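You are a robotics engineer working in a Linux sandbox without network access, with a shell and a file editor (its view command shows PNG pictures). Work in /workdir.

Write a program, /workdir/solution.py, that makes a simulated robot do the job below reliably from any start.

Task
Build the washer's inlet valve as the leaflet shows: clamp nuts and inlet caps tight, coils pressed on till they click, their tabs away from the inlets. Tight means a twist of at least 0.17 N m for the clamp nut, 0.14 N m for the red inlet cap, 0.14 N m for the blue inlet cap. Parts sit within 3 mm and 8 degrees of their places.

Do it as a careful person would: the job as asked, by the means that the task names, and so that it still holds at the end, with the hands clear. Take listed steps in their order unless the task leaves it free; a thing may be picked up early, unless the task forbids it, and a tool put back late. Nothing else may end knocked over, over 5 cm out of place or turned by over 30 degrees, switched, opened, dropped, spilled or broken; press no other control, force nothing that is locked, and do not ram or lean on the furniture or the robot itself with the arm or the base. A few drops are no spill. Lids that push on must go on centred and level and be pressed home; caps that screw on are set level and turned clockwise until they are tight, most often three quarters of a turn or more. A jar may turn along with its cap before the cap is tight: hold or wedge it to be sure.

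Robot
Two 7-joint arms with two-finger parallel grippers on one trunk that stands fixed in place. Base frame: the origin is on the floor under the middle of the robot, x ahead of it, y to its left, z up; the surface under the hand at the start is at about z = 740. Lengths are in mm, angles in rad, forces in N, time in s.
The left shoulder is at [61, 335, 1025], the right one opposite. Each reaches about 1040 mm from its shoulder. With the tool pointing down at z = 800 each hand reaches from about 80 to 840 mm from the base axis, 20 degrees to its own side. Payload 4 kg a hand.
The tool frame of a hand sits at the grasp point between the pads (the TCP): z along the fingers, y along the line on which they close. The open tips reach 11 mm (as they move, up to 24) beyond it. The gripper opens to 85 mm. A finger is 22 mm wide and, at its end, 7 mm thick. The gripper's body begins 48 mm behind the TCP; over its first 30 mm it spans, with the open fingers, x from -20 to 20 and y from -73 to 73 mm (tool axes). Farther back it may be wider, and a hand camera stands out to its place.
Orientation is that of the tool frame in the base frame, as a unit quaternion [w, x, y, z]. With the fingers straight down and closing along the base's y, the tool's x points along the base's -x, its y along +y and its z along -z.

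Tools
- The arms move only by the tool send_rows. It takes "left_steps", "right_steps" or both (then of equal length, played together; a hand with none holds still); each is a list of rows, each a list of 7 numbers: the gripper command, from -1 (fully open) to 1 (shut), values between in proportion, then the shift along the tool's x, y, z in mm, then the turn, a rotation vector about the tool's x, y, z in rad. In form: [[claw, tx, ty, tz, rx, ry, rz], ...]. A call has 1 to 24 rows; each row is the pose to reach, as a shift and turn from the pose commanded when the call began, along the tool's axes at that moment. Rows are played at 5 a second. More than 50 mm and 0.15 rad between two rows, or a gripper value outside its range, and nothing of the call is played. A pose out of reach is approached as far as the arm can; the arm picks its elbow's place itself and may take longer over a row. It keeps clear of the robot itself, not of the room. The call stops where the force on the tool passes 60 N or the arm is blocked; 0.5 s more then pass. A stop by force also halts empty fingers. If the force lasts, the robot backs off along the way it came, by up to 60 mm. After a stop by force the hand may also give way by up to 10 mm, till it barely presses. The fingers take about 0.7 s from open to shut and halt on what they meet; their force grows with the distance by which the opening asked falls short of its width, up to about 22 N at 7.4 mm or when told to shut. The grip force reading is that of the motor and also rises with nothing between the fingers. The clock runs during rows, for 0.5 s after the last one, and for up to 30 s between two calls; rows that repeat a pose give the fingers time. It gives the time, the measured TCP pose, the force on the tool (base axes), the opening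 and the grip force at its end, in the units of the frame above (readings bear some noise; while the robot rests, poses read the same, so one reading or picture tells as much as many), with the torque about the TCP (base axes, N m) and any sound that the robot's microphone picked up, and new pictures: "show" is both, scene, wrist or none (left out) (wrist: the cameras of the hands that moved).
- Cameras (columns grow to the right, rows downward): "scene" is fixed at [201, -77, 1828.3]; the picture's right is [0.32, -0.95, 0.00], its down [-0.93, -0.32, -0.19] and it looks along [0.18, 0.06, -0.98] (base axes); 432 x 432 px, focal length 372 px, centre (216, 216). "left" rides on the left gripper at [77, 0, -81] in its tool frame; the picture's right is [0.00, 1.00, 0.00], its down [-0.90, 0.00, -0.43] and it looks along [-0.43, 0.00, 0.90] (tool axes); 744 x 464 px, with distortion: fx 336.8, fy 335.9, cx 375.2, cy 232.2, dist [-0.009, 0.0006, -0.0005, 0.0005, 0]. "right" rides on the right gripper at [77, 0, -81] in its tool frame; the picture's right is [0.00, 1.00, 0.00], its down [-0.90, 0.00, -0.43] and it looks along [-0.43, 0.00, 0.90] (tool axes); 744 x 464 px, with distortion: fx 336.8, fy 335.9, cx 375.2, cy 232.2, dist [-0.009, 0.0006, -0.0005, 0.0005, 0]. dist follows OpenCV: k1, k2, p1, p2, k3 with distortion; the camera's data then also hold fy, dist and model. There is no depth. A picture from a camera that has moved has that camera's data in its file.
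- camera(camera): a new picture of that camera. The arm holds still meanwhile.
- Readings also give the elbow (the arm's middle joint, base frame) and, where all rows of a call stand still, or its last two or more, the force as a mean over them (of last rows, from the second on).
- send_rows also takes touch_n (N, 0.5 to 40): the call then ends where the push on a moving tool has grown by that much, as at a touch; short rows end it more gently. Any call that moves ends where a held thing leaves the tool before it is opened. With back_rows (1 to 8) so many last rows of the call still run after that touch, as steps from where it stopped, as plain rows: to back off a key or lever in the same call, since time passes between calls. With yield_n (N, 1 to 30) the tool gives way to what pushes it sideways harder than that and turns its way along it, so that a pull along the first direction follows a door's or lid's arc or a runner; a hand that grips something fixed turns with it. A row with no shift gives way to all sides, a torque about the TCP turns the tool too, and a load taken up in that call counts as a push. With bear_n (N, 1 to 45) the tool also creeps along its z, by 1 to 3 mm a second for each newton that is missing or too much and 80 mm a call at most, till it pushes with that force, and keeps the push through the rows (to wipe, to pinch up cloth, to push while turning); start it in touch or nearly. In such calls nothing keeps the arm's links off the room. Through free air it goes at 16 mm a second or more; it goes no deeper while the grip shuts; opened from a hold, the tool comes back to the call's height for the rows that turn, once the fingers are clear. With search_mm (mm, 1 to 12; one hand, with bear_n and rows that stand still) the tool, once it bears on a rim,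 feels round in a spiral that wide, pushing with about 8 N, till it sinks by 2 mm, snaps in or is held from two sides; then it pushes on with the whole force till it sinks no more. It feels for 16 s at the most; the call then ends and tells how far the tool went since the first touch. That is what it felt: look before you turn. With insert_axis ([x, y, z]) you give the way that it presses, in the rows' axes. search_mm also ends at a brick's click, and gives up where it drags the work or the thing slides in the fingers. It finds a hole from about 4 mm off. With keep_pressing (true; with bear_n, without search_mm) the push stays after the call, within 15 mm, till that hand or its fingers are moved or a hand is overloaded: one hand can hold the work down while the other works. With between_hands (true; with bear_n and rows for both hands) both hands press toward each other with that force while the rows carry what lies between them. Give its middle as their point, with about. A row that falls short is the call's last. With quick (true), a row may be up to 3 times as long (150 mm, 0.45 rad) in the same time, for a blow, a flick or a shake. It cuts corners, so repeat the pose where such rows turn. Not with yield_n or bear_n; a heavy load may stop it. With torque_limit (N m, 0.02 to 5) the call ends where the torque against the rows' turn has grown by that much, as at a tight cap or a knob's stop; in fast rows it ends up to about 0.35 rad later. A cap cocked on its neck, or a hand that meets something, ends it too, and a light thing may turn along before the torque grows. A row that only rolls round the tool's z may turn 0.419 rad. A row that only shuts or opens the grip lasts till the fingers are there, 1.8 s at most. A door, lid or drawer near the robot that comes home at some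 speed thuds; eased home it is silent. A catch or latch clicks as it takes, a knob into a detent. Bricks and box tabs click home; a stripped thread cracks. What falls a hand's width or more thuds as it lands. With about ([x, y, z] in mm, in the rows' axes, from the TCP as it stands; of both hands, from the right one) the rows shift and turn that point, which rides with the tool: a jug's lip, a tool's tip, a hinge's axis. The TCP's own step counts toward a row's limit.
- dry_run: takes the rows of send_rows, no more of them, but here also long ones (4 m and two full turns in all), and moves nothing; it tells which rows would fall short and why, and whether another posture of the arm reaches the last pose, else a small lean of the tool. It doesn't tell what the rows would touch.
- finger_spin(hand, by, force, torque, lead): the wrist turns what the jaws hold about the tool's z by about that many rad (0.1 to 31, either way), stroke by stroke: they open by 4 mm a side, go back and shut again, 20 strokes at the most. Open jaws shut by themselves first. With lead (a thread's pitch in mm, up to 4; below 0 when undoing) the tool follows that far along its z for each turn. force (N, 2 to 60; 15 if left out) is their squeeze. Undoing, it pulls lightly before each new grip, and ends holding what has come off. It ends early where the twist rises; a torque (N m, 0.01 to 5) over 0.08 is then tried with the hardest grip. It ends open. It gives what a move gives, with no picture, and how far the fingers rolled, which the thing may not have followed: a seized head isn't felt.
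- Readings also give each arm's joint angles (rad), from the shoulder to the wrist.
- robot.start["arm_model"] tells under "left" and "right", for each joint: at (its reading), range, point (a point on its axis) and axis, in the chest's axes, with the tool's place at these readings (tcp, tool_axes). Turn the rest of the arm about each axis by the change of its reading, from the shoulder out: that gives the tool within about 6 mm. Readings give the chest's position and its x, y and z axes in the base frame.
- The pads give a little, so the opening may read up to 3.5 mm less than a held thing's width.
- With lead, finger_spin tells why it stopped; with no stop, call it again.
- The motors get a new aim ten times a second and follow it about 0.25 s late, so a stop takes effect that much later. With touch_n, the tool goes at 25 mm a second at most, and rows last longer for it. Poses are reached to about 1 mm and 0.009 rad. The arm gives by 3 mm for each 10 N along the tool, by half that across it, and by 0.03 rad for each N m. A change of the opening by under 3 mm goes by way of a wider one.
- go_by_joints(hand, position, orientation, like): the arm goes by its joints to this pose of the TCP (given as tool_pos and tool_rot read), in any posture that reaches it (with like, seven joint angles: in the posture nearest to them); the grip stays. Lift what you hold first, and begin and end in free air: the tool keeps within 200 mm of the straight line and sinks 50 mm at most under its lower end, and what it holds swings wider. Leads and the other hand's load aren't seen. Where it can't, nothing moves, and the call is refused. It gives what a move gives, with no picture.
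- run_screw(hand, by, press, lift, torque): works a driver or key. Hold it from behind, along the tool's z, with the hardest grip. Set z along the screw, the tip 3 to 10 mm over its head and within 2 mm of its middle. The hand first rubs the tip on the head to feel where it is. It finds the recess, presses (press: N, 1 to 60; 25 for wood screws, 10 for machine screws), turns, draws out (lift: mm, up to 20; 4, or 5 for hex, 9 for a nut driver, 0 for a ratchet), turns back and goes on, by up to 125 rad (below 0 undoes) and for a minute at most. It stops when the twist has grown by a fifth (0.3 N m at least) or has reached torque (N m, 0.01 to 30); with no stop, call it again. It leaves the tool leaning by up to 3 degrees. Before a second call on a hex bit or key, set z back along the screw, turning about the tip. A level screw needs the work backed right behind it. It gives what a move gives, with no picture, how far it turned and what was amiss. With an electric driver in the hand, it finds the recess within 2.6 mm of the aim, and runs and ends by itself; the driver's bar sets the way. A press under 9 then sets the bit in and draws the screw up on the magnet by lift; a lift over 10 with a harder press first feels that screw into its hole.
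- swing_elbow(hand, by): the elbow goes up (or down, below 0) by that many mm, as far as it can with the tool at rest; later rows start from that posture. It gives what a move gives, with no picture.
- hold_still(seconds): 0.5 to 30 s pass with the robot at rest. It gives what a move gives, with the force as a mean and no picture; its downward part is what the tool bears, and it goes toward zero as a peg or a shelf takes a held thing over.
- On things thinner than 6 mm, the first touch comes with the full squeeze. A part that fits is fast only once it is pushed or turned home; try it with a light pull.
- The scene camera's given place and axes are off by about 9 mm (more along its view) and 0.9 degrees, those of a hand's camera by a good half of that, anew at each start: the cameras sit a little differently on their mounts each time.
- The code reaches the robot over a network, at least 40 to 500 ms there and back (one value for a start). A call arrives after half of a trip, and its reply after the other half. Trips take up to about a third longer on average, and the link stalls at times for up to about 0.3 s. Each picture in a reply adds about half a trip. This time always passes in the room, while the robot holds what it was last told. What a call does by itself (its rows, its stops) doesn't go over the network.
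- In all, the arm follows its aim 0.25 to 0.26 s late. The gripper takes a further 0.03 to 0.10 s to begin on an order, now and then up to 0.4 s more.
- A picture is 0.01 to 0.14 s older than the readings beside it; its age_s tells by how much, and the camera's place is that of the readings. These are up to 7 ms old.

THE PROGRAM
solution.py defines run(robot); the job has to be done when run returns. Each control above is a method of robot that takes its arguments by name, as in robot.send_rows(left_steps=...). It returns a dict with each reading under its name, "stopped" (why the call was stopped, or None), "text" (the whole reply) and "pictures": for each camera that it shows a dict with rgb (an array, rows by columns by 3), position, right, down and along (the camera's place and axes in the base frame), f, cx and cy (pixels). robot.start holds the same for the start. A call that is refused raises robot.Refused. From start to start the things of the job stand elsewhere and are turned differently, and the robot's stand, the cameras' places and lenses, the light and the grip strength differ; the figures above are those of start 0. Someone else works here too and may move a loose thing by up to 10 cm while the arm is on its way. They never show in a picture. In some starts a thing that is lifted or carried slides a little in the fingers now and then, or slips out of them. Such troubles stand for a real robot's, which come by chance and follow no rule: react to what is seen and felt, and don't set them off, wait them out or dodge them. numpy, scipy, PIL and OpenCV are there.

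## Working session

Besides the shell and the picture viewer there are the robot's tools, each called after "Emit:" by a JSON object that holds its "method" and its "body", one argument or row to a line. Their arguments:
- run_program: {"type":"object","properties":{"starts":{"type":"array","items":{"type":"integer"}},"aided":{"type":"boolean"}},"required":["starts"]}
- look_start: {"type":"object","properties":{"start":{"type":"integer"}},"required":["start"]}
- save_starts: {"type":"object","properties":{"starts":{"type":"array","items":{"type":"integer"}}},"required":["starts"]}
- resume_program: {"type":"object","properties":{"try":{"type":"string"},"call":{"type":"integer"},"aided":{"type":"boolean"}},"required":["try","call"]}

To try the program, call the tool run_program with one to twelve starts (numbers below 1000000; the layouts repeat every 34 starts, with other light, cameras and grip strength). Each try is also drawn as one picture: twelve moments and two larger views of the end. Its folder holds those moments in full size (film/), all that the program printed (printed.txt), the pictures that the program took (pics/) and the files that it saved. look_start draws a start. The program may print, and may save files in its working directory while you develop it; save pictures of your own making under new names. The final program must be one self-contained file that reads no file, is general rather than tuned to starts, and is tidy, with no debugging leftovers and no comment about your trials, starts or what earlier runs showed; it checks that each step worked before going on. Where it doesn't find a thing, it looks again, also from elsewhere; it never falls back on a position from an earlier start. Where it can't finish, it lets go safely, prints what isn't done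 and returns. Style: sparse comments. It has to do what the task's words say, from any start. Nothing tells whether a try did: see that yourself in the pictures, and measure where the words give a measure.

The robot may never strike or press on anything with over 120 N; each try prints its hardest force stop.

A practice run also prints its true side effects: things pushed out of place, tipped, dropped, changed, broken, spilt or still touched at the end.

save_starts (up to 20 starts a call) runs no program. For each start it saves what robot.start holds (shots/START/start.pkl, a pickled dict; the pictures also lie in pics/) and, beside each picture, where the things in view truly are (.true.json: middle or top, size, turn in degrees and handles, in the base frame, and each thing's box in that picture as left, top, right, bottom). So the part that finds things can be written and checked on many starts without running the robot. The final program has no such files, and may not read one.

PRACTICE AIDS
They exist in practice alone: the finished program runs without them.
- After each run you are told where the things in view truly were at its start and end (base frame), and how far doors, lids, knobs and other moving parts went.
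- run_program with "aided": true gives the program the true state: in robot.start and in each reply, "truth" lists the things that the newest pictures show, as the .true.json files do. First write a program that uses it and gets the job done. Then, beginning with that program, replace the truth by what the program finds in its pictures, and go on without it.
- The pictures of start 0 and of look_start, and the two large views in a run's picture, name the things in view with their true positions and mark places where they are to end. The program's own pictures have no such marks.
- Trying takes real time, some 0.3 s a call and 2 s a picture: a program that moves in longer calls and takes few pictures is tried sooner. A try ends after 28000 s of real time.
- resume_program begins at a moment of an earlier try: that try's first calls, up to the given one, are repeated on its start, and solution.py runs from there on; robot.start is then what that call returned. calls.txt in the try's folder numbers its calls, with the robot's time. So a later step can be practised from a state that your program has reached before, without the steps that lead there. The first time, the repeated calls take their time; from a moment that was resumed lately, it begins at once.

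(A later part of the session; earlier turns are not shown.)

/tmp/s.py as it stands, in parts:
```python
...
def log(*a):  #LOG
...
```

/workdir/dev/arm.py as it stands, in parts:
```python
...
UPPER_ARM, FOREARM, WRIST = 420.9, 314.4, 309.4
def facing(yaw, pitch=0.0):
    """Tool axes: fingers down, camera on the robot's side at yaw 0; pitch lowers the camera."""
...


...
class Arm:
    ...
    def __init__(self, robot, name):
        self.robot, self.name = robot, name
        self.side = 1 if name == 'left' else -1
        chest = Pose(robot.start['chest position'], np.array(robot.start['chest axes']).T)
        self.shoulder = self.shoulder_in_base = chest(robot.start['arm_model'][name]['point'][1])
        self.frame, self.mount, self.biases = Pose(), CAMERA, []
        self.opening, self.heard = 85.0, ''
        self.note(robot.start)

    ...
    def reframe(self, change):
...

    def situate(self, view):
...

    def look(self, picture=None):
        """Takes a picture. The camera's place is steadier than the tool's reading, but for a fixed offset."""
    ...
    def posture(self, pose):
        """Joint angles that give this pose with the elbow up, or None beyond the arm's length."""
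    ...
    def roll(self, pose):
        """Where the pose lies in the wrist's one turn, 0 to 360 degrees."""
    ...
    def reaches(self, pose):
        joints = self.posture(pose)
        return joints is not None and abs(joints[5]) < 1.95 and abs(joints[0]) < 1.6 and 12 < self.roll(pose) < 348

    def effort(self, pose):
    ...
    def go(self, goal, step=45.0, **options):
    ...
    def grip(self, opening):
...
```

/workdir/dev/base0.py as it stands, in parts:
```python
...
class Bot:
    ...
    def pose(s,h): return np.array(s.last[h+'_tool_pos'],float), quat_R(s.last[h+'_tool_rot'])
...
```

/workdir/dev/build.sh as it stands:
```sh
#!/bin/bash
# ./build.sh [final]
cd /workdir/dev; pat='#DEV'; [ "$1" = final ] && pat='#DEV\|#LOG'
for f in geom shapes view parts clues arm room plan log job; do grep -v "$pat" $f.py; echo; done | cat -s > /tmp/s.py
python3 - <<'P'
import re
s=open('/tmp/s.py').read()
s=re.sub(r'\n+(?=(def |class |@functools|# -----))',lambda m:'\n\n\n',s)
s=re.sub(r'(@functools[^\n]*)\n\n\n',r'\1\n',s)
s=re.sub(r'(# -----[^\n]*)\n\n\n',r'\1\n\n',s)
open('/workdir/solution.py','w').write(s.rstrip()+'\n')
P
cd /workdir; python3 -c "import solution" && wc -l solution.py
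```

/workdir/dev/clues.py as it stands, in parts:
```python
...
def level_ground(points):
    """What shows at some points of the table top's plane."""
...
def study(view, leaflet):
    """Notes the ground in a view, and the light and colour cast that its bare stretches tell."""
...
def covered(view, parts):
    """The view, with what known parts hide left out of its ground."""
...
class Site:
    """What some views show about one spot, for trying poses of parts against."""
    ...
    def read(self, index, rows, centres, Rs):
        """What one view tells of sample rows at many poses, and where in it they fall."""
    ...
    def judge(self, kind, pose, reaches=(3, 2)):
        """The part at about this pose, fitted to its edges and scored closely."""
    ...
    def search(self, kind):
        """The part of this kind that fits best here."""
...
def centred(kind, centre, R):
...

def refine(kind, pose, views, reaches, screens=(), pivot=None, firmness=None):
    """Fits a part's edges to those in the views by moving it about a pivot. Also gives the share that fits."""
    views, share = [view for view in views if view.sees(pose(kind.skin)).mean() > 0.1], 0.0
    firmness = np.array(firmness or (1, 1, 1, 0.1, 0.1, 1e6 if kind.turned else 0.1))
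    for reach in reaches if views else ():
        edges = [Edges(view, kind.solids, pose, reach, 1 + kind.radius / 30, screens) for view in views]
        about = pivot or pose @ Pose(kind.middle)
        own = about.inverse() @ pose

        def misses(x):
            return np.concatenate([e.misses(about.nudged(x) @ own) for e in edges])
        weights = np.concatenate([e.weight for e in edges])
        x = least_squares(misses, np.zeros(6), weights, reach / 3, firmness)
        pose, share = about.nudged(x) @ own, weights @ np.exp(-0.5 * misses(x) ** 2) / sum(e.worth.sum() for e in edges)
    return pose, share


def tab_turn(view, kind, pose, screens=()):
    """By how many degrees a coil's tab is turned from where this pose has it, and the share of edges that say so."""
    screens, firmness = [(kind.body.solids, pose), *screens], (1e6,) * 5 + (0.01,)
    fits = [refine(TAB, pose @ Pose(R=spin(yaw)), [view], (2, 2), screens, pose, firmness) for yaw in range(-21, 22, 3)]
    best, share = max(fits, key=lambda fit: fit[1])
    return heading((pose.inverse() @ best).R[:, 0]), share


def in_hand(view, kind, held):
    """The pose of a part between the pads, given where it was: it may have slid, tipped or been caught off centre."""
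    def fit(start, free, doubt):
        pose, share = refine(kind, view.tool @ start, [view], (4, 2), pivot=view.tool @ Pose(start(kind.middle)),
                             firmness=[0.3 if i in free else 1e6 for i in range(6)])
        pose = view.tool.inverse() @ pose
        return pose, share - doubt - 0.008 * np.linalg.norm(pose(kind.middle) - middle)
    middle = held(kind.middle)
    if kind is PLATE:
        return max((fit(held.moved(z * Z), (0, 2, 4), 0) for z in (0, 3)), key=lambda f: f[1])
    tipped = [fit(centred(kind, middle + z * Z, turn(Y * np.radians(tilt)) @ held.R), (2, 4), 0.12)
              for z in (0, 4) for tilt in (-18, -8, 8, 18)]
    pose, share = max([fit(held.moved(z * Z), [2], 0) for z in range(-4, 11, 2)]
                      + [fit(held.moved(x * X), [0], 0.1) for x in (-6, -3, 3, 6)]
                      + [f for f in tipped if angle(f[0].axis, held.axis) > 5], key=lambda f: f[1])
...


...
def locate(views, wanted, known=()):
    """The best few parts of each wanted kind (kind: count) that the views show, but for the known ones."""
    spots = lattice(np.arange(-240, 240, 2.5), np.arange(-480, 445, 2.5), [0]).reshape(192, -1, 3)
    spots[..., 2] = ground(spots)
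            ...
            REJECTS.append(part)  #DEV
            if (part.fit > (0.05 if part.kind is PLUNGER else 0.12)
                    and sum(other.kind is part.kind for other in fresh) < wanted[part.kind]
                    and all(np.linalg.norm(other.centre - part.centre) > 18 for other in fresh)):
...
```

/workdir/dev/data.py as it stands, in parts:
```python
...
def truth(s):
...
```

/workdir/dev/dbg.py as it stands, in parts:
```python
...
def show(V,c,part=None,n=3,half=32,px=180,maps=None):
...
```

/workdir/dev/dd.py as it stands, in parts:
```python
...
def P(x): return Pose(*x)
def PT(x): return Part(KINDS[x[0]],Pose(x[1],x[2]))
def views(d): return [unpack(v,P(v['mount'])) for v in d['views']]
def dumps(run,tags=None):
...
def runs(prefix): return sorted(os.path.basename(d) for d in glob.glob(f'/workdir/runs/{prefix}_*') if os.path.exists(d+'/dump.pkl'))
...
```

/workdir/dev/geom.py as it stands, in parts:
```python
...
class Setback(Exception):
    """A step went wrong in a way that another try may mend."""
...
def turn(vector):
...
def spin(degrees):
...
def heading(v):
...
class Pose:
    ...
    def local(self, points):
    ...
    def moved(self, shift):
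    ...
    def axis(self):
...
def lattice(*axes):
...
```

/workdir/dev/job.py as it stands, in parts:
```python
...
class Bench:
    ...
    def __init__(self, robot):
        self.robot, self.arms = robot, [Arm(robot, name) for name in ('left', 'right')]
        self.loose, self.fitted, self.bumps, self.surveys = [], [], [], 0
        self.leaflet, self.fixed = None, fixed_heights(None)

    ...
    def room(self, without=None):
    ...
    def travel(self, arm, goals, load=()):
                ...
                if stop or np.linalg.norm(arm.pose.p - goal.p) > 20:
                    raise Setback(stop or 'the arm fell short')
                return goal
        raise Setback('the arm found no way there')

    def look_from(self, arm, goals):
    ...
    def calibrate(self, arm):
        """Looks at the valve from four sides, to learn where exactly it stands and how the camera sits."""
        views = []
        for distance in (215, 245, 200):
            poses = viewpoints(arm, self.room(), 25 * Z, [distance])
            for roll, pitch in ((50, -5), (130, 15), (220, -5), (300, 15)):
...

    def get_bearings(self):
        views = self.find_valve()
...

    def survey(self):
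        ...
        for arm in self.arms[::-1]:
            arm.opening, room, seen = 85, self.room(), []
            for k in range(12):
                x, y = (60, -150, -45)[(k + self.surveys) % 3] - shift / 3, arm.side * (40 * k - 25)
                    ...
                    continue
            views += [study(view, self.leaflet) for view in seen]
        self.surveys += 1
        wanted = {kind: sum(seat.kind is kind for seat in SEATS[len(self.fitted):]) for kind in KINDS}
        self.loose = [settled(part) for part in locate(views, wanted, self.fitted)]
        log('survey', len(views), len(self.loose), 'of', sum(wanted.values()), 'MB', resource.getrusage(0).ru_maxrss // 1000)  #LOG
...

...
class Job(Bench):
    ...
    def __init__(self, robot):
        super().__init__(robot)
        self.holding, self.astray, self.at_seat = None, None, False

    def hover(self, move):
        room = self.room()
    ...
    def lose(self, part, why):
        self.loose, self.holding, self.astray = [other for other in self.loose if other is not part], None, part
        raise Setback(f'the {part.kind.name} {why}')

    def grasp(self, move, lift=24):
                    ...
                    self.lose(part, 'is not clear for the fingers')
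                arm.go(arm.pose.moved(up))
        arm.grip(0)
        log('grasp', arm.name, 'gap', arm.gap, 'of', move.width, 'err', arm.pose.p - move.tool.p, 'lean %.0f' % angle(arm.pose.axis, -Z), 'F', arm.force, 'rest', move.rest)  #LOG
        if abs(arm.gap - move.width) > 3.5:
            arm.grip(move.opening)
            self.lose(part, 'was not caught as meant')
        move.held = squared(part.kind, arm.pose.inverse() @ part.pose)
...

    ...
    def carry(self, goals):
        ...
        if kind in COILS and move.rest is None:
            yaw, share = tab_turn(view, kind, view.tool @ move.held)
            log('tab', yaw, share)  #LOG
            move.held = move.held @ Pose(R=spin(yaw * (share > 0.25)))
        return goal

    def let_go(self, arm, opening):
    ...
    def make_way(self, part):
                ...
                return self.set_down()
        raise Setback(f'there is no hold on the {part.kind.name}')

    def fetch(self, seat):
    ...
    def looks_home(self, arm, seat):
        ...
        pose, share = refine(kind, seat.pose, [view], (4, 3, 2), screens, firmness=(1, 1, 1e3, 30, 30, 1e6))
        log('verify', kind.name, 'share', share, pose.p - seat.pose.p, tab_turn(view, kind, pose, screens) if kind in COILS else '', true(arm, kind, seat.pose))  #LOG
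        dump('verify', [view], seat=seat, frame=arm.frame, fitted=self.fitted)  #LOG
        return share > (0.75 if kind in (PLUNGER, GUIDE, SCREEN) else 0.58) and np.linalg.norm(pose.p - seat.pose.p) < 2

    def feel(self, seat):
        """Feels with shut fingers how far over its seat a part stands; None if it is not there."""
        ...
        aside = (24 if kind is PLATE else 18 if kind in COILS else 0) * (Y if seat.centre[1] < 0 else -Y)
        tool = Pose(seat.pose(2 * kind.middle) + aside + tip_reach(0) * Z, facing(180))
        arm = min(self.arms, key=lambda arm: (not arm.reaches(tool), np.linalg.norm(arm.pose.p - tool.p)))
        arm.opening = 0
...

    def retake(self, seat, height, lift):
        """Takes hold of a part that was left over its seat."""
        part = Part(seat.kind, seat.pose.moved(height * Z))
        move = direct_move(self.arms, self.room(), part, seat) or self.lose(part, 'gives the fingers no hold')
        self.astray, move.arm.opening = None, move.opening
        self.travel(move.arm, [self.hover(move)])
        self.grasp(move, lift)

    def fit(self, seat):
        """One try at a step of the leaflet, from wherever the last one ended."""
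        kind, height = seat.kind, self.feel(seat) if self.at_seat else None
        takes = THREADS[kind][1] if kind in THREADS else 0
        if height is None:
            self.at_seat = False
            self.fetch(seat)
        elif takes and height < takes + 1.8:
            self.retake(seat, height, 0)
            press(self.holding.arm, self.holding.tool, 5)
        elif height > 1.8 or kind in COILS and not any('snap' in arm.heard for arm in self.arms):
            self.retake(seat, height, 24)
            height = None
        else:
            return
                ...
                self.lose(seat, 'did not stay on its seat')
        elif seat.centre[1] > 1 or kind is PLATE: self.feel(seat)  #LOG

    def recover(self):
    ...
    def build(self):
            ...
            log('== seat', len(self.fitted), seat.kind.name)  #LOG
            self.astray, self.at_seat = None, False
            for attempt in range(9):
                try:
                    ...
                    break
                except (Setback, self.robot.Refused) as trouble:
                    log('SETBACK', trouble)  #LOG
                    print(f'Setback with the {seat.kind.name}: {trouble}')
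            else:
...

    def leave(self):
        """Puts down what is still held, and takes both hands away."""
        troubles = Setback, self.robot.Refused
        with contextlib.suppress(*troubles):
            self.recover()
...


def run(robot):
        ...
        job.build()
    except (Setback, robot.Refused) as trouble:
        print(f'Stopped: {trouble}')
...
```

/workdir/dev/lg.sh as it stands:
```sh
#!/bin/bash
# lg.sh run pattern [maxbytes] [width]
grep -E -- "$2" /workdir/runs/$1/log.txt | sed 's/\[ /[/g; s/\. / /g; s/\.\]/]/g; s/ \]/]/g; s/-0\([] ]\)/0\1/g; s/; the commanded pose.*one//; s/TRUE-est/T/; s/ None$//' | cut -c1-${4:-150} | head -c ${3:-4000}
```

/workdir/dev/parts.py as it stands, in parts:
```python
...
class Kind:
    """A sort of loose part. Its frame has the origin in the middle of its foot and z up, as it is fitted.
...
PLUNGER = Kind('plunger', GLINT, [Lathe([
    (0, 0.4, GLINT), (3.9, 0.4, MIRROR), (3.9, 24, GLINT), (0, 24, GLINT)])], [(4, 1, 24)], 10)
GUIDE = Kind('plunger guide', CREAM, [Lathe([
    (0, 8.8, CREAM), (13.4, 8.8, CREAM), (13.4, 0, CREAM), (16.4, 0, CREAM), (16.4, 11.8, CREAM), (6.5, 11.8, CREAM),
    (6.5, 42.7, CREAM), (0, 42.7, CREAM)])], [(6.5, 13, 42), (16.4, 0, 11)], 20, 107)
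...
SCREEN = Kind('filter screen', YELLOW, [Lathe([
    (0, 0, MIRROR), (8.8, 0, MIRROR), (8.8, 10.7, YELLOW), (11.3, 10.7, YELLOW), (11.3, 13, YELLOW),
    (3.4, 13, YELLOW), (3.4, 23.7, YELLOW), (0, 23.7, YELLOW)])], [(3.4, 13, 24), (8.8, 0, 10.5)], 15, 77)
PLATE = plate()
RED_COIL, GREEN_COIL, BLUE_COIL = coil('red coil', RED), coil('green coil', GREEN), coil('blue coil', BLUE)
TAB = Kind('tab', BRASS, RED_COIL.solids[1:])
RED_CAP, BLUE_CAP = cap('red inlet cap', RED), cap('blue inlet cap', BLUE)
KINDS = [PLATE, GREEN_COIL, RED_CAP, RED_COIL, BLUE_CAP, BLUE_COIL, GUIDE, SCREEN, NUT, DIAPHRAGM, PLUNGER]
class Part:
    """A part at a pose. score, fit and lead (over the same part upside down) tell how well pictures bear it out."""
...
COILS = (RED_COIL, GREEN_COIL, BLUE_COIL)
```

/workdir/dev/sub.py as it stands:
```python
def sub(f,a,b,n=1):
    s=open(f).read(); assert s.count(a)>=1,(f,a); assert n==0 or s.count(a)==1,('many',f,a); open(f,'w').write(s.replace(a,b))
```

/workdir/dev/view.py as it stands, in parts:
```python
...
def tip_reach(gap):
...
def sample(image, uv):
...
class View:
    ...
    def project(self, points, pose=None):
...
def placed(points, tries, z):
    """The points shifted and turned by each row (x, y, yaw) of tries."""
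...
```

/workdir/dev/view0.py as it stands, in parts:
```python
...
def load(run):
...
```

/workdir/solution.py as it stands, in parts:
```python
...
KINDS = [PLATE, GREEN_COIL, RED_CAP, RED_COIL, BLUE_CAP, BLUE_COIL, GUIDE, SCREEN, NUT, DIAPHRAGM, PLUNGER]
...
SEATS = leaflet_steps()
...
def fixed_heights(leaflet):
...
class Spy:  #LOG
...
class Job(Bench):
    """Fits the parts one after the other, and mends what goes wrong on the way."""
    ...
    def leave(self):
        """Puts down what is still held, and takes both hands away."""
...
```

```bash
cd /workdir/dev && cat > st.py <<'E'
import re,sys,glob,collections,numpy as np
V=collections.defaultdict(list); F=collections.defaultdict(list); TCH=collections.defaultdict(list); SP=collections.defaultdict(list); PR=collections.Counter()
num=lambda s:[float(x) for x in s.split()]
for f in sorted(glob.glob(f'/workdir/runs/{sys.argv[1]}_*/log.txt')):
    L=open(f).read().split('\n'); kind=''
    for i,l in enumerate(L):
        m=re.search(r'== seat \d+ (.*)',l)
        if m: kind=m[1].split()[-1]
        m=re.search(r'verify .* share (\S+) \[(.*?)\]',l)
        if m:
            t=re.search(r'TRUE-est \[(.*?)\] tilt (\S+)',l)
            V[kind].append([float(m[1]),np.linalg.norm(num(m[2]))]+(num(t[1])+[float(t[2])%180] if t else [0]*4))
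        m=re.search(r'feel .* (\S+)$',l)
        if m: F[kind].append(float(m[1]))
        m=re.search(r'touch .*?\[(.*?)\] entry',l)
        if m: TCH[kind].append(num(m[1])[2])
        if 'search_mm' in l: PR[kind]+=1
        m=re.search(r'spin \[(.*?)\] \S+ total (\S+)',l)
        if m and ' spin ' not in L[i+1]+L[i+2]: SP[kind].append((round(float(m[2]),1),num(m[1])[2]))
np.set_printoptions(precision=2,suppress=True,linewidth=200)
for k,v in V.items():
    v=np.array(v); print(k,len(v),'share',np.percentile(v[:,0],[0,10,50]),'off',v[:,1].max().round(1),'T xy',np.hypot(v[:,2],v[:,3]).max().round(1),'z',v[:,4].min(),v[:,4].max(),'tilt',v[:,5].max(),'touch',np.percentile(TCH[k],[0,50,90,100]),'search',PR[k],'feel',F[k] and (min(F[k]),max(F[k])))
for k,v in SP.items(): print(k,sorted(v))
E
python3 st.py 016
```

```text
diaphragm 30 share [0.63 0.67 0.72] off 0.8 T xy 1.2 z -0.8 0.8 tilt 5.0 touch [-0.6  0.1  2.   3. ] search 3 feel (-5.06, 0.28)
plunger 28 share [0.46 0.64 0.82] off 1.0 T xy 3.2 z -0.4 1.9 tilt 17.0 touch [-0.9   0.    3.56  4.4 ] search 5 feel (-0.14, 1.68)
guide 24 share [0.61 0.65 0.78] off 1.5 T xy 1.3 z 0.8 1.9 tilt 0.0 touch [-1.9   0.4   0.67 18.3 ] search 2 feel (0.83, 1.98)
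plate 8 share [0.67 0.7  0.87] off 0.6 T xy 1.5 z -0.6 0.3 tilt 0.0 touch [-2.4   0.35 32.5  33.2 ] search 4 feel (-0.76, 0.14)
nut 16 share [0.83 0.84 0.88] off 1.0 T xy 485.1 z -69.6 0.7 tilt 90.0 touch [-0.2   0.1   0.45  1.7 ] search 0 feel (-4.46, 0.99)
coil 23 share [0.77 0.79 0.81] off 0.8 T xy 1.1 z 0.1 1.0 tilt 0.0 touch [ 0.3   1.6  26.22 27.7 ] search 0 feel (0.23, 0.99)
screen 14 share [0.73 0.76 0.84] off 0.9 T xy 1.1 z -0.0 0.9 tilt 0.0 touch [-0.2   0.25  0.78  9.6 ] search 0 feel (0.31, 1.29)
cap 14 share [0.68 0.7  0.77] off 1.0 T xy 79.9 z -0.4 0.2 tilt 0.0 touch [-0.3   0.25  0.64  7.1 ] search 0 feel (-1.17, -0.21)
nut [(37.7, -0.8), (37.8, 0.1), (37.8, 0.9), (37.9, 0.1), (37.9, 0.2), (37.9, 1.2), (38.0, -1.1), (38.0, 0.5), (38.0, 0.6), (38.0, 0.7), (38.0, 1.3), (38.0, 1.3), (38.1, 0.1), (39.0, -1.2), (39.1, 1.6), (40.9, 0.8)]
cap [(14.9, -0.6), (14.9, 1.5), (14.9, 1.6), (15.1, 0.8), (15.3, 0.2), (15.3, 0.6), (15.3, 2.0), (15.4, 0.0), (15.4, 0.4), (15.4, 0.5), (15.4, 1.0), (15.4, 1.5), (15.4, 2.2), (15.6, -0.1)]
```

```bash
cd /workdir/dev && python3 - <<'E'
from sub import sub
s=open('clues.py').read()
a=s.index('def tab_turn'); b=s.index('def in_hand')
s=s[:a]+'''def tab_turn(view, pose):
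    """By how many degrees a coil's brass spades are turned from where this pose has them; None if they do not show."""
    aside, y, x, z = lattice((-1.6, 0, 1.6), (-4.35, 4.35), np.arange(20, 27), np.arange(15, 21)).T
    yaws = np.arange(-45, 45.1, 0.5)
    tone = np.log(sample(view.rgb, view.project(pose(placed(np.c_[x, y + aside, z], np.outer(yaws, Z), 0)))) + np.float32(12))
    yellow = (tone[..., :2].min(-1) - tone[..., 2]).clip(0).reshape(len(yaws), 3, 2, -1).mean(-1)
    each = yellow[:, 1] - (yellow[:, 0] + yellow[:, 2]) / 2
    score = each.mean(1) + each.min(1)
    return yaws[score.argmax()] if score.max() > 0.13 else None


'''+s[b:]
open('clues.py','w').write(s)
sub('parts.py',"TAB = Kind('tab', BRASS, RED_COIL.solids[1:])\n","")
sub('clues.py','''def refine(kind, pose, views, reaches, screens=(), pivot=None, firmness=None):''','''def refine(kind, pose, views, reaches, screens=(), pivot=None, firmness=None):''')
sub('clues.py',"np.arange(-240, 240, 2.5), np.arange(-480, 445, 2.5), [0]).reshape(192, -1, 3)","np.arange(-235, 240, 2.5), np.arange(-480, 438, 2.5), [0]).reshape(190, -1, 3)")
sub('clues.py','''            if (part.fit > (0.05 if part.kind is PLUNGER else 0.12)
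''','''            if (part.fit > (0.05 if part.kind is PLUNGER else 0.12) and level_ground(part.centre + 3 * X) == TABLE
''')
# arm
sub('arm.py','''        self.opening, self.heard = 85.0, \'\'
''','''        self.opening, self.heard, self.denied, self.first_views = 85.0, \'\', [], []
''')
sub('arm.py','''        joints = self.posture(pose)
        return joints is not None and abs(joints[5]) < 1.95 and abs(joints[0]) < 1.6 and 12 < self.roll(pose) < 348
''','''        """Whether a pose lies within the joints' ranges, clear of the trunk, and far from those that were denied."""
        joints, wrist = self.posture(pose), self.frame(pose.p - WRIST * pose.axis)
        return (joints is not None and abs(joints[5]) < 1.95 and abs(joints[0]) < 1.6 and 12 < self.roll(pose) < 348
                and wrist[0] > 112 and np.hypot(*(wrist - self.shoulder_in_base * [1, -1, 1])[:2]) > 160
                and not any(np.hypot(*(pose.p - other.p)[:2]) < 40 and (pose.R * other.R).sum() > 2.96 for other in self.denied))
''')
# job
sub('job.py','''        self.loose, self.fitted, self.bumps, self.surveys = [], [], [], 0
''','''        self.loose, self.fitted, self.bumps, self.letdowns, self.surveys = [], [], [], [], 0
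''')
sub('job.py','''                    raise Setback(stop or 'the arm fell short')
                return goal
        raise''','''                    raise Setback(stop or 'the arm fell short')
                return goal
            arm.denied.append(goal)
        raise''')
sub('job.py','''        views = []
        for distance in (215, 245, 200):
            poses''','''        views = arm.first_views
        for distance in (215, 245, 200):
            poses''')
sub('job.py','''            views += [study(view, self.leaflet) for view in seen]
        self.surveys += 1
''','''            if arm.first_views:
                self.sharpen(arm, seen)
            views += [study(arm.situate(view), self.leaflet) for view in seen]
        # What has let the hand down twice at one spot may be no part at all, and is passed over once.
        mirages = [a for a, b in itertools.combinations(self.letdowns, 2) if np.linalg.norm(a.centre - b.centre) < 25]
        self.surveys, self.letdowns = self.surveys + 1, []
''')
sub('job.py',"locate(views, wanted, self.fitted)]","locate(views, wanted, self.fitted + mirages)]")
sub('job.py','''    def get_bearings(self):''','''    def sharpen(self, arm, views):
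        """Corrects the calibration with views from all over the table."""
        change, mount, fit = calibrate([arm.situate(view) for view in arm.first_views + views], arm.mount, False)
        log('sharpen', arm.name, change.p, heading(change.R[:, 0]), arm.mount.local(mount.p), fit)  #LOG
        if fit > 0.45:
            arm.reframe(change)
            arm.mount, arm.first_views = mount, []

    def get_bearings(self):''')
sub('job.py','''            arm.opening, room, seen = 85, self.room(), []
''','''            arm.opening, arm.denied, room, seen = 85, [], self.room(), []
''')
sub('job.py','''self.holding, self.astray = [other for other in self.loose if other is not part], None, part
''','''self.holding, self.astray = [other for other in self.loose if other is not part], None, part
        self.letdowns.append(part)
''')
sub('job.py','''                arm.go(arm.pose.moved(up))
        arm.grip(0)
''','''                arm.go(arm.pose.moved(up))
        if np.linalg.norm(arm.pose.p - move.tool.p) > 4:
            arm.denied.append(move.tool)
            raise Setback('the arm fell short')
        arm.grip(0)
''')
sub('job.py','''            yaw, share = tab_turn(view, kind, view.tool @ move.held)
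            log('tab', yaw, share)  #LOG
            move.held = move.held @ Pose(R=spin(yaw * (share > 0.25)))
''','''            log('tab', tab_turn(view, view.tool @ move.held))  #LOG
            move.held = move.held @ Pose(R=spin(tab_turn(view, view.tool @ move.held) or 0))
''')
sub('job.py','''        raise Setback(f'there is no hold on the {part.kind.name}')
''','''        self.lose(part, 'gives the fingers no hold')
''')
sub('job.py',"tab_turn(view, kind, pose, screens) if kind in COILS else ''","tab_turn(view, pose) if kind in COILS else ''")
sub('job.py','''        tool = Pose(seat.pose(2 * kind.middle) + aside + tip_reach(0) * Z, facing(180))
''','''        dome = 1.0 if kind in (PLUNGER, GUIDE, SCREEN) else 0.0
        tool = Pose(seat.pose(2 * kind.middle) + aside + (dome + tip_reach(0)) * Z, facing(180))
''')
sub('job.py','''        self.grasp(move, lift)

''','''        self.grasp(move, lift)

    def align_tab(self, arm, seat):
        """Turns a seated coil on its guide till its tab points away from the inlets."""
        for _ in range(3):
            yaw = tab_turn(arm.look(), seat.pose)
            log('align', yaw)  #LOG
            if yaw is None or abs(yaw) < 5:
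                return
            self.retake(Part(seat.kind, seat.pose @ Pose(R=spin(yaw))), 0, 0)
            arm, width = self.holding.arm, self.holding.width
            arm.go(Pose(arm.pose.p, spin(-yaw) @ arm.pose.R), torque_limit=0.3)
            self.let_go(arm, width + 7)
        print(f'The tab of the {seat.kind.name} may stand askew.')

''')
sub('job.py','''        elif seat.centre[1] > 1 or kind is PLATE: self.feel(seat)  #LOG
''','''        if kind in COILS:
            self.align_tab(arm, seat)
''')
sub('job.py','''            self.astray, self.at_seat = None, False
            for attempt''','''            self.astray, self.at_seat, self.letdowns = None, False, []
            for arm in self.arms:
                arm.denied = []
            for attempt''')
E
./build.sh; grep -n "pivot" *.py | grep -v "^t\|job_v1" | cut -c1-160; tail -3 ../runs/016_start7/calls.txt; sed -n '792,797p' ../runs/016_start7/calls.txt | cut -c1-150
```

```text
1976 solution.py
clues.py:286:def refine(kind, pose, views, reaches, screens=(), pivot=None, firmness=None):
clues.py:287:    """Fits a part's edges to those in the views by moving it about a pivot. Also gives the share that fits."""
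clues.py:292:        about = pivot or pose @ Pose(kind.middle)
clues.py:317:        pose, share = refine(kind, view.tool @ start, [view], (4, 2), pivot=view.tool @ Pose(start(kind.middle)),
941 2236.7 s dry_run
942 2242.3 s send_rows
943 2243.6 s send_rows
792 1823.3 s send_rows
793 1825.0 s send_rows
794 1828.8 s send_rows
795 1829.2 s camera
796 1830.4 s dry_run
797 1834.5 s send_rows
```

```bash
cd /workdir/dev && cat > mkresume.py <<'E'
# mkresume.py run call 'body'  -> appends a practice run() to solution.py
from dd import *
run,call,body=sys.argv[1],int(sys.argv[2]),sys.argv[3]
s=int(run.split('start')[1]); st=pickle.load(open(f'/workdir/shots/{s}/start.pkl','rb')) if s<34 else pickle.load(open(f'/workdir/shots/{s%34}/start.pkl','rb'))
D=[d for d in dumps(run) if d['call']<=call]
sv=[d for d in D if d['tag']=='survey'][0]
mounts={'right':sv['views'][0]['mount'],'left':sv['views'][-1]['mount']}
frames={}
for d in dumps(run,['held']):
    for n,m in mounts.items():
        if np.allclose(m[0],d['views'][0]['mount'][0],atol=.01): frames[n]=d['frame']
for n in mounts: frames.setdefault(n,list(frames.values())[0])
nf=max(len(d['fitted']) for d in D if 'fitted' in d)
loose=[d for d in D if 'others' in d][-1]['others']
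L=lambda x:[np.array(a).tolist() if not isinstance(a,int) else a for a in x]
open('/workdir/solution.py','a').write(f'''

def run(robot):
    robot.start.setdefault('arm_model', {json.loads(json.dumps(st['arm_model'],default=lambda a:np.array(a).tolist()))!r})
    robot = Spy(robot); job = Job(robot)
    for arm in job.arms:
        arm.reframe(Pose(*{ {n:L(f) for n,f in frames.items()}!r}[arm.name])); arm.mount = Pose(*{ {n:L(f) for n,f in mounts.items()}!r}[arm.name]); arm.opening = min(85, arm.gap)
    job.leaflet = Pose(*{L(sv['leaflet'])!r}); job.fixed = fixed_heights(job.leaflet); job.fitted = SEATS[:{nf}]; job.surveys = 1
    job.loose = [p for p in (Part(KINDS[k], Pose(p, R), fit=0.5) for k, p, R in {[L(x) for x in loose]!r}) if p.centre[2] < 35]
    left, right = job.arms; seat = SEATS[{nf}]
    {body}
    job.leave()
''')
E
./build.sh; python3 mkresume.py 016_start7 795 'job.align_tab(right, seat); log(job.looks_home(right, seat), job.feel(seat))'; tail -c 600 ../solution.py
```

```text
1976 solution.py
0.0, 0.0], [0.0, 1.0, 0.0], [0.0, 0.0, 1.0]]], [0, [24.1, 0.0, 46.2], [[1.0, 0.0, 0.0], [0.0, 1.0, 0.0], [0.0, 0.0, 1.0]]], [8, [24.1, 95.0, 58.1], [[1.0, 0.0, 0.0], [0.0, 1.0, 0.0], [0.0, 0.0, 1.0]]], [8, [24.1, -95.0, 58.1], [[1.0, 0.0, 0.0], [0.0, 1.0, 0.0], [0.0, 0.0, 1.0]]], [3, [24.1, 48.0, 58.5], [[1.0, 0.0, 0.0], [0.0, 1.0, 0.0], [0.0, 0.0, 1.0]]], [1, [24.1, 0.0, 58.5], [[1.0, 0.0, 0.0], [0.0, 1.0, 0.0], [0.0, 0.0, 1.0]]]]) if p.centre[2] < 35]
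    left, right = job.arms; seat = SEATS[14]
    job.align_tab(right, seat); log(job.looks_home(right, seat), job.feel(seat))
    job.leave()
```

Emit:
{"method": "resume_program", "body": {
  "try": "016_start7",
  "call": 795,
  "aided": true
}}

```text
start 7: the program ran to its end; ended at 1909 s after 48 calls; force stops 0; side effects: none; picture: runs/018_start7/film.png
truly, at the start (base frame, mm): rubber diaphragm middle [479.0, 468.0, 746.0], turned 104.0 degrees; steel plunger middle [722.0, 388.0, 752.0], turned 120.0 degrees; plunger guide middle [745.0, 197.0, 752.0], turned -76.0 degrees; rubber diaphragm middle [398.0, 438.0, 746.0], turned -105.0 degrees; steel plunger middle [699.0, 131.0, 752.0], turned 14.0 degrees; plunger guide middle [469.0, 245.0, 774.0], turned 102.0 degrees; rubber diaphragm middle [698.0, 29.0, 752.0], turned -4.0 degrees; steel plunger middle [590.0, 380.0, 764.0], turned 112.0 degrees; plunger guide middle [461.0, 348.0, 774.0], turned 162.0 degrees; retainer plate middle [393.0, 129.0, 752.0], turned 90.0 degrees; filter screen middle [489.0, -251.0, 764.0], turned -32.0 degrees; filter screen middle [506.0, -152.0, 764.0], turned -178.0 degrees; red solenoid coil middle [727.0, -163.0, 753.0], turned 97.0 degrees; green solenoid coil middle [522.0, -314.0, 753.0], turned -89.0 degrees; blue solenoid coil middle [506.0, -203.0, 765.0], turned -79.0 degrees; clamp nut middle [366.0, -300.0, 750.0], turned 55.0 degrees
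truly, at the end (base frame, mm): rubber diaphragm middle [610.0, 60.0, 798.0], turned 165.0 degrees; steel plunger middle [610.0, 12.0, 810.0], turned 119.0 degrees; plunger guide middle [610.0, 12.0, 818.0], turned 24.0 degrees; rubber diaphragm middle [610.0, 12.0, 798.0], turned -59.0 degrees; steel plunger middle [610.0, 108.0, 810.0], turned 28.0 degrees; plunger guide middle [610.0, 108.0, 818.0], turned 120.0 degrees; rubber diaphragm middle [610.0, 108.0, 798.0], turned -127.0 degrees; steel plunger middle [609.0, 60.0, 810.0], turned 82.0 degrees; plunger guide middle [610.0, 60.0, 818.0], turned 133.0 degrees; retainer plate middle [609.0, 60.0, 804.0], turned 90.0 degrees; filter screen middle [489.0, -251.0, 764.0], turned -32.0 degrees; red solenoid coil middle [616.0, 108.0, 824.0], turned -89.0 degrees; red inlet cap middle [461.0, 71.0, 768.0], turned -51.0 degrees; clamp nut middle [610.0, 155.0, 820.0], turned -78.0 degrees; blue inlet cap middle [420.0, -286.0, 768.0], turned 38.0 degrees
The tab of the blue coil may stand askew.
```

```bash
cd /workdir/dev && ./lg.sh 018_start7 '.' 3000 170; ./build.sh
```

```text
1 0 align -10.50
7 1841 grasp right gap 30.10 of 30 err [0.1 -0.1 0.4] lean 0 F [2.1 1.3 -0.4] rest
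9 1844 ! send_rows stopped in row 2 (right hand): the torque grew by the amount asked
12 1848 align -10.50
18 1858 grasp right gap 30.10 of 30 err [-0.4 0.1 0.7] lean 0 F [-0.9 -1 1.1] rest
20 1861 ! send_rows stopped in row 2 (right hand): the torque grew by the amount asked
23 1865 align -11.00
29 1876 grasp right gap 29.70 of 30 err [0.2 -0.2 0] lean 0 F [-1.9 -2.4 0.6] rest
31 1879 ! send_rows stopped in row 2 (right hand): the torque grew by the amount asked
34 1884 verify blue coil share 0.73 [-0.2 0 0] -10.00 T [0 -1.1 0.2] tilt 0
45 1901 feel blue coil 0.31
46 1904 True 0.31
1976 solution.py
```

```bash
cd /workdir/dev && python3 - <<'E'
from sub import sub
s=open('job.py').read()
a=s.index('    def align_tab'); b=s.index('    def fit(self')
open('job.py','w').write(s[:a]+s[b:])
sub('job.py','''        if kind in COILS:
            self.align_tab(arm, seat)
''','')
sub('job.py','''            log('tab', tab_turn(view, view.tool @ move.held))  #LOG
            move.held = move.held @ Pose(R=spin(tab_turn(view, view.tool @ move.held) or 0))
''','''            yaw = tab_turn(view, view.tool @ move.held)
            log('tab', yaw)  #LOG
            if yaw is None:
                raise Setback(f'the tab of the {kind.name} is not where it should be')
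            move.held = move.held @ Pose(R=spin(yaw))
''')
sub('job.py','''        return share > (0.75 if''','''        if kind in COILS and abs(tab_turn(view, pose) or 0) > 8:
            print(f'The {kind.name} has clicked home with its tab askew.')
        return share > (0.75 if''')
sub('clues.py','''    return yaws[score.argmax()] if score.max() > 0.13 else None
''','''    best = yaws[score.argmax()]
    return best if score.max() > 1.8 * score[np.abs(yaws - best) > 7].max() + 0.02 else None
''')
E
./build.sh; cat > tq.py <<'E'
from dd import *
n=0
for r in runs('016')+runs('015'):
  for d in dumps(r,['held']):
        k=KINDS[d['kind']]; h=P(d['held'])
        if not(k in COILS and h.axis[2]<-.99 and h.R[0,0]>.5): continue
        v=views(d)[0]; pose=v.tool@in_hand(v,k,h)[0]
        flip=centred(k,pose(k.middle),pose.R@turn(X*np.pi))
        print(tab_turn(v,pose),tab_turn(v,pose@Pose(R=spin(90))),tab_turn(v,pose.moved(-10*Z)),end=' | ')
print()
# plunger measures with the new scoring
for r in runs('016'):
  o=[]
  for d in dumps(r,['measure']):
    p=PT(d['part'])
    if p.kind is PLUNGER:
        V=[covered(study(v,P(d['leaflet'])),[PT(x) for x in d['others']]) for v in views(d)]
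        f=Site(V,p.centre).search(PLUNGER); last=Site(V[-1:],p.centre); st=last.judge(PLUNGER,f.pose,()).fit if last.views else -9
        t=[t for t in truth(int(r[9:])) if t['name']=='steel plunger' and np.linalg.norm(t['c']-f.centre)<8]
        o.append('%s%s %.2f/%.2f'%('T' if t else '?','L' if abs(f.pose.axis[2])<.6 else '',f.fit,st))
        if len(o)>7: break
  print(r,'; '.join(o))
E
python3 tq.py
```

```text
1967 solution.py
-2.0 None -3.0 | 0.5 None 0.5 | -2.5 None -3.5 | -0.5 None -1.5 | -2.0 None -3.5 | -2.5 None -4.0 | 2.0 None 4.0 | 2.0 None 3.5 | 1.5 None -9.0 | 0.0 None 1.0 | 1.0 None 1.0 | 0.5 None 0.5 | -2.0 None -3.5 | -3.5 None -5.0 | -1.5 None -3.0 | -1.0 None -2.0 | 0.5 None 0.0 | -2.0 None -3.5 | 0.5 None 2.0 | 0.0 None 0.5 | 1.5 None 2.5 | 1.0 None 2.0 | -2.0 None -2.0 | 0.0 None 1.0 | 
016_start1 T 0.17/0.22; T 0.36/0.32; ?L 0.02/-0.01; ?L 0.35/0.00; TL 0.22/0.12; ?L 0.50/0.50; ?L 0.44/0.31; ?L 0.40/0.32
016_start10 T 0.42/0.33; T 0.22/0.27; ?L 0.03/0.00; ?L 0.07/-0.02; ?L -0.01/-0.03; ?L 0.02/0.01; ?L 0.07/0.03; ?L 0.06/0.01
016_start11 T 0.46/0.41; T 0.47/0.40; T 0.48/0.40
016_start2 T 0.48/0.43; T 0.27/0.35; T 0.37/0.25
016_start3 T 0.43/0.32; T 0.46/0.41; ?L 0.01/0.08; ? 0.24/0.36; ? 0.39/-0.00; ?L 0.08/0.04; T 0.28/0.15
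016_start5 T 0.31/0.19; T 0.37/0.45; T 0.31/0.34; ? 0.47/0.47
016_start6 T 0.32/0.40; T 0.51/0.46; T 0.46/0.30
016_start7 T 0.25/0.11; T 0.45/0.40; T 0.31/0.18
016_start8 T 0.46/0.36; T 0.48/0.39; ?L 0.07/0.05; ?L 0.06/-0.00; ?L 0.00/-0.05; ?L 0.03/-0.01; ?L -0.02/-0.02; ?L 0.03/0.03
016_start9 T 0.28/0.24; T 0.48/0.41; T 0.44/0.33
```

```bash
cd /workdir/dev && python3 - <<'E'
from sub import sub
sub('job.py','''        self.holding, self.astray, self.at_seat = None, None, False
''','''        self.holding, self.astray, self.at_seat = None, None, False
        self.troubles = Setback, robot.Refused, ValueError, IndexError
''')
sub('job.py','''                except (Setback, self.robot.Refused) as trouble:
                    log('SETBACK', trouble)  #LOG
''','''                except self.troubles as trouble:
                    log('SETBACK', trouble, '' if isinstance(trouble, Setback) else 'BUG ' + __import__('traceback').format_exc())  #LOG
''')
sub('job.py','''        troubles = Setback, self.robot.Refused
''','')
sub('job.py','contextlib.suppress(*troubles)','contextlib.suppress(*self.troubles)',0)
sub('job.py','except (Setback, robot.Refused) as trouble:','except job.troubles as trouble:')
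E
./build.sh
```

```text
1967 solution.py
```

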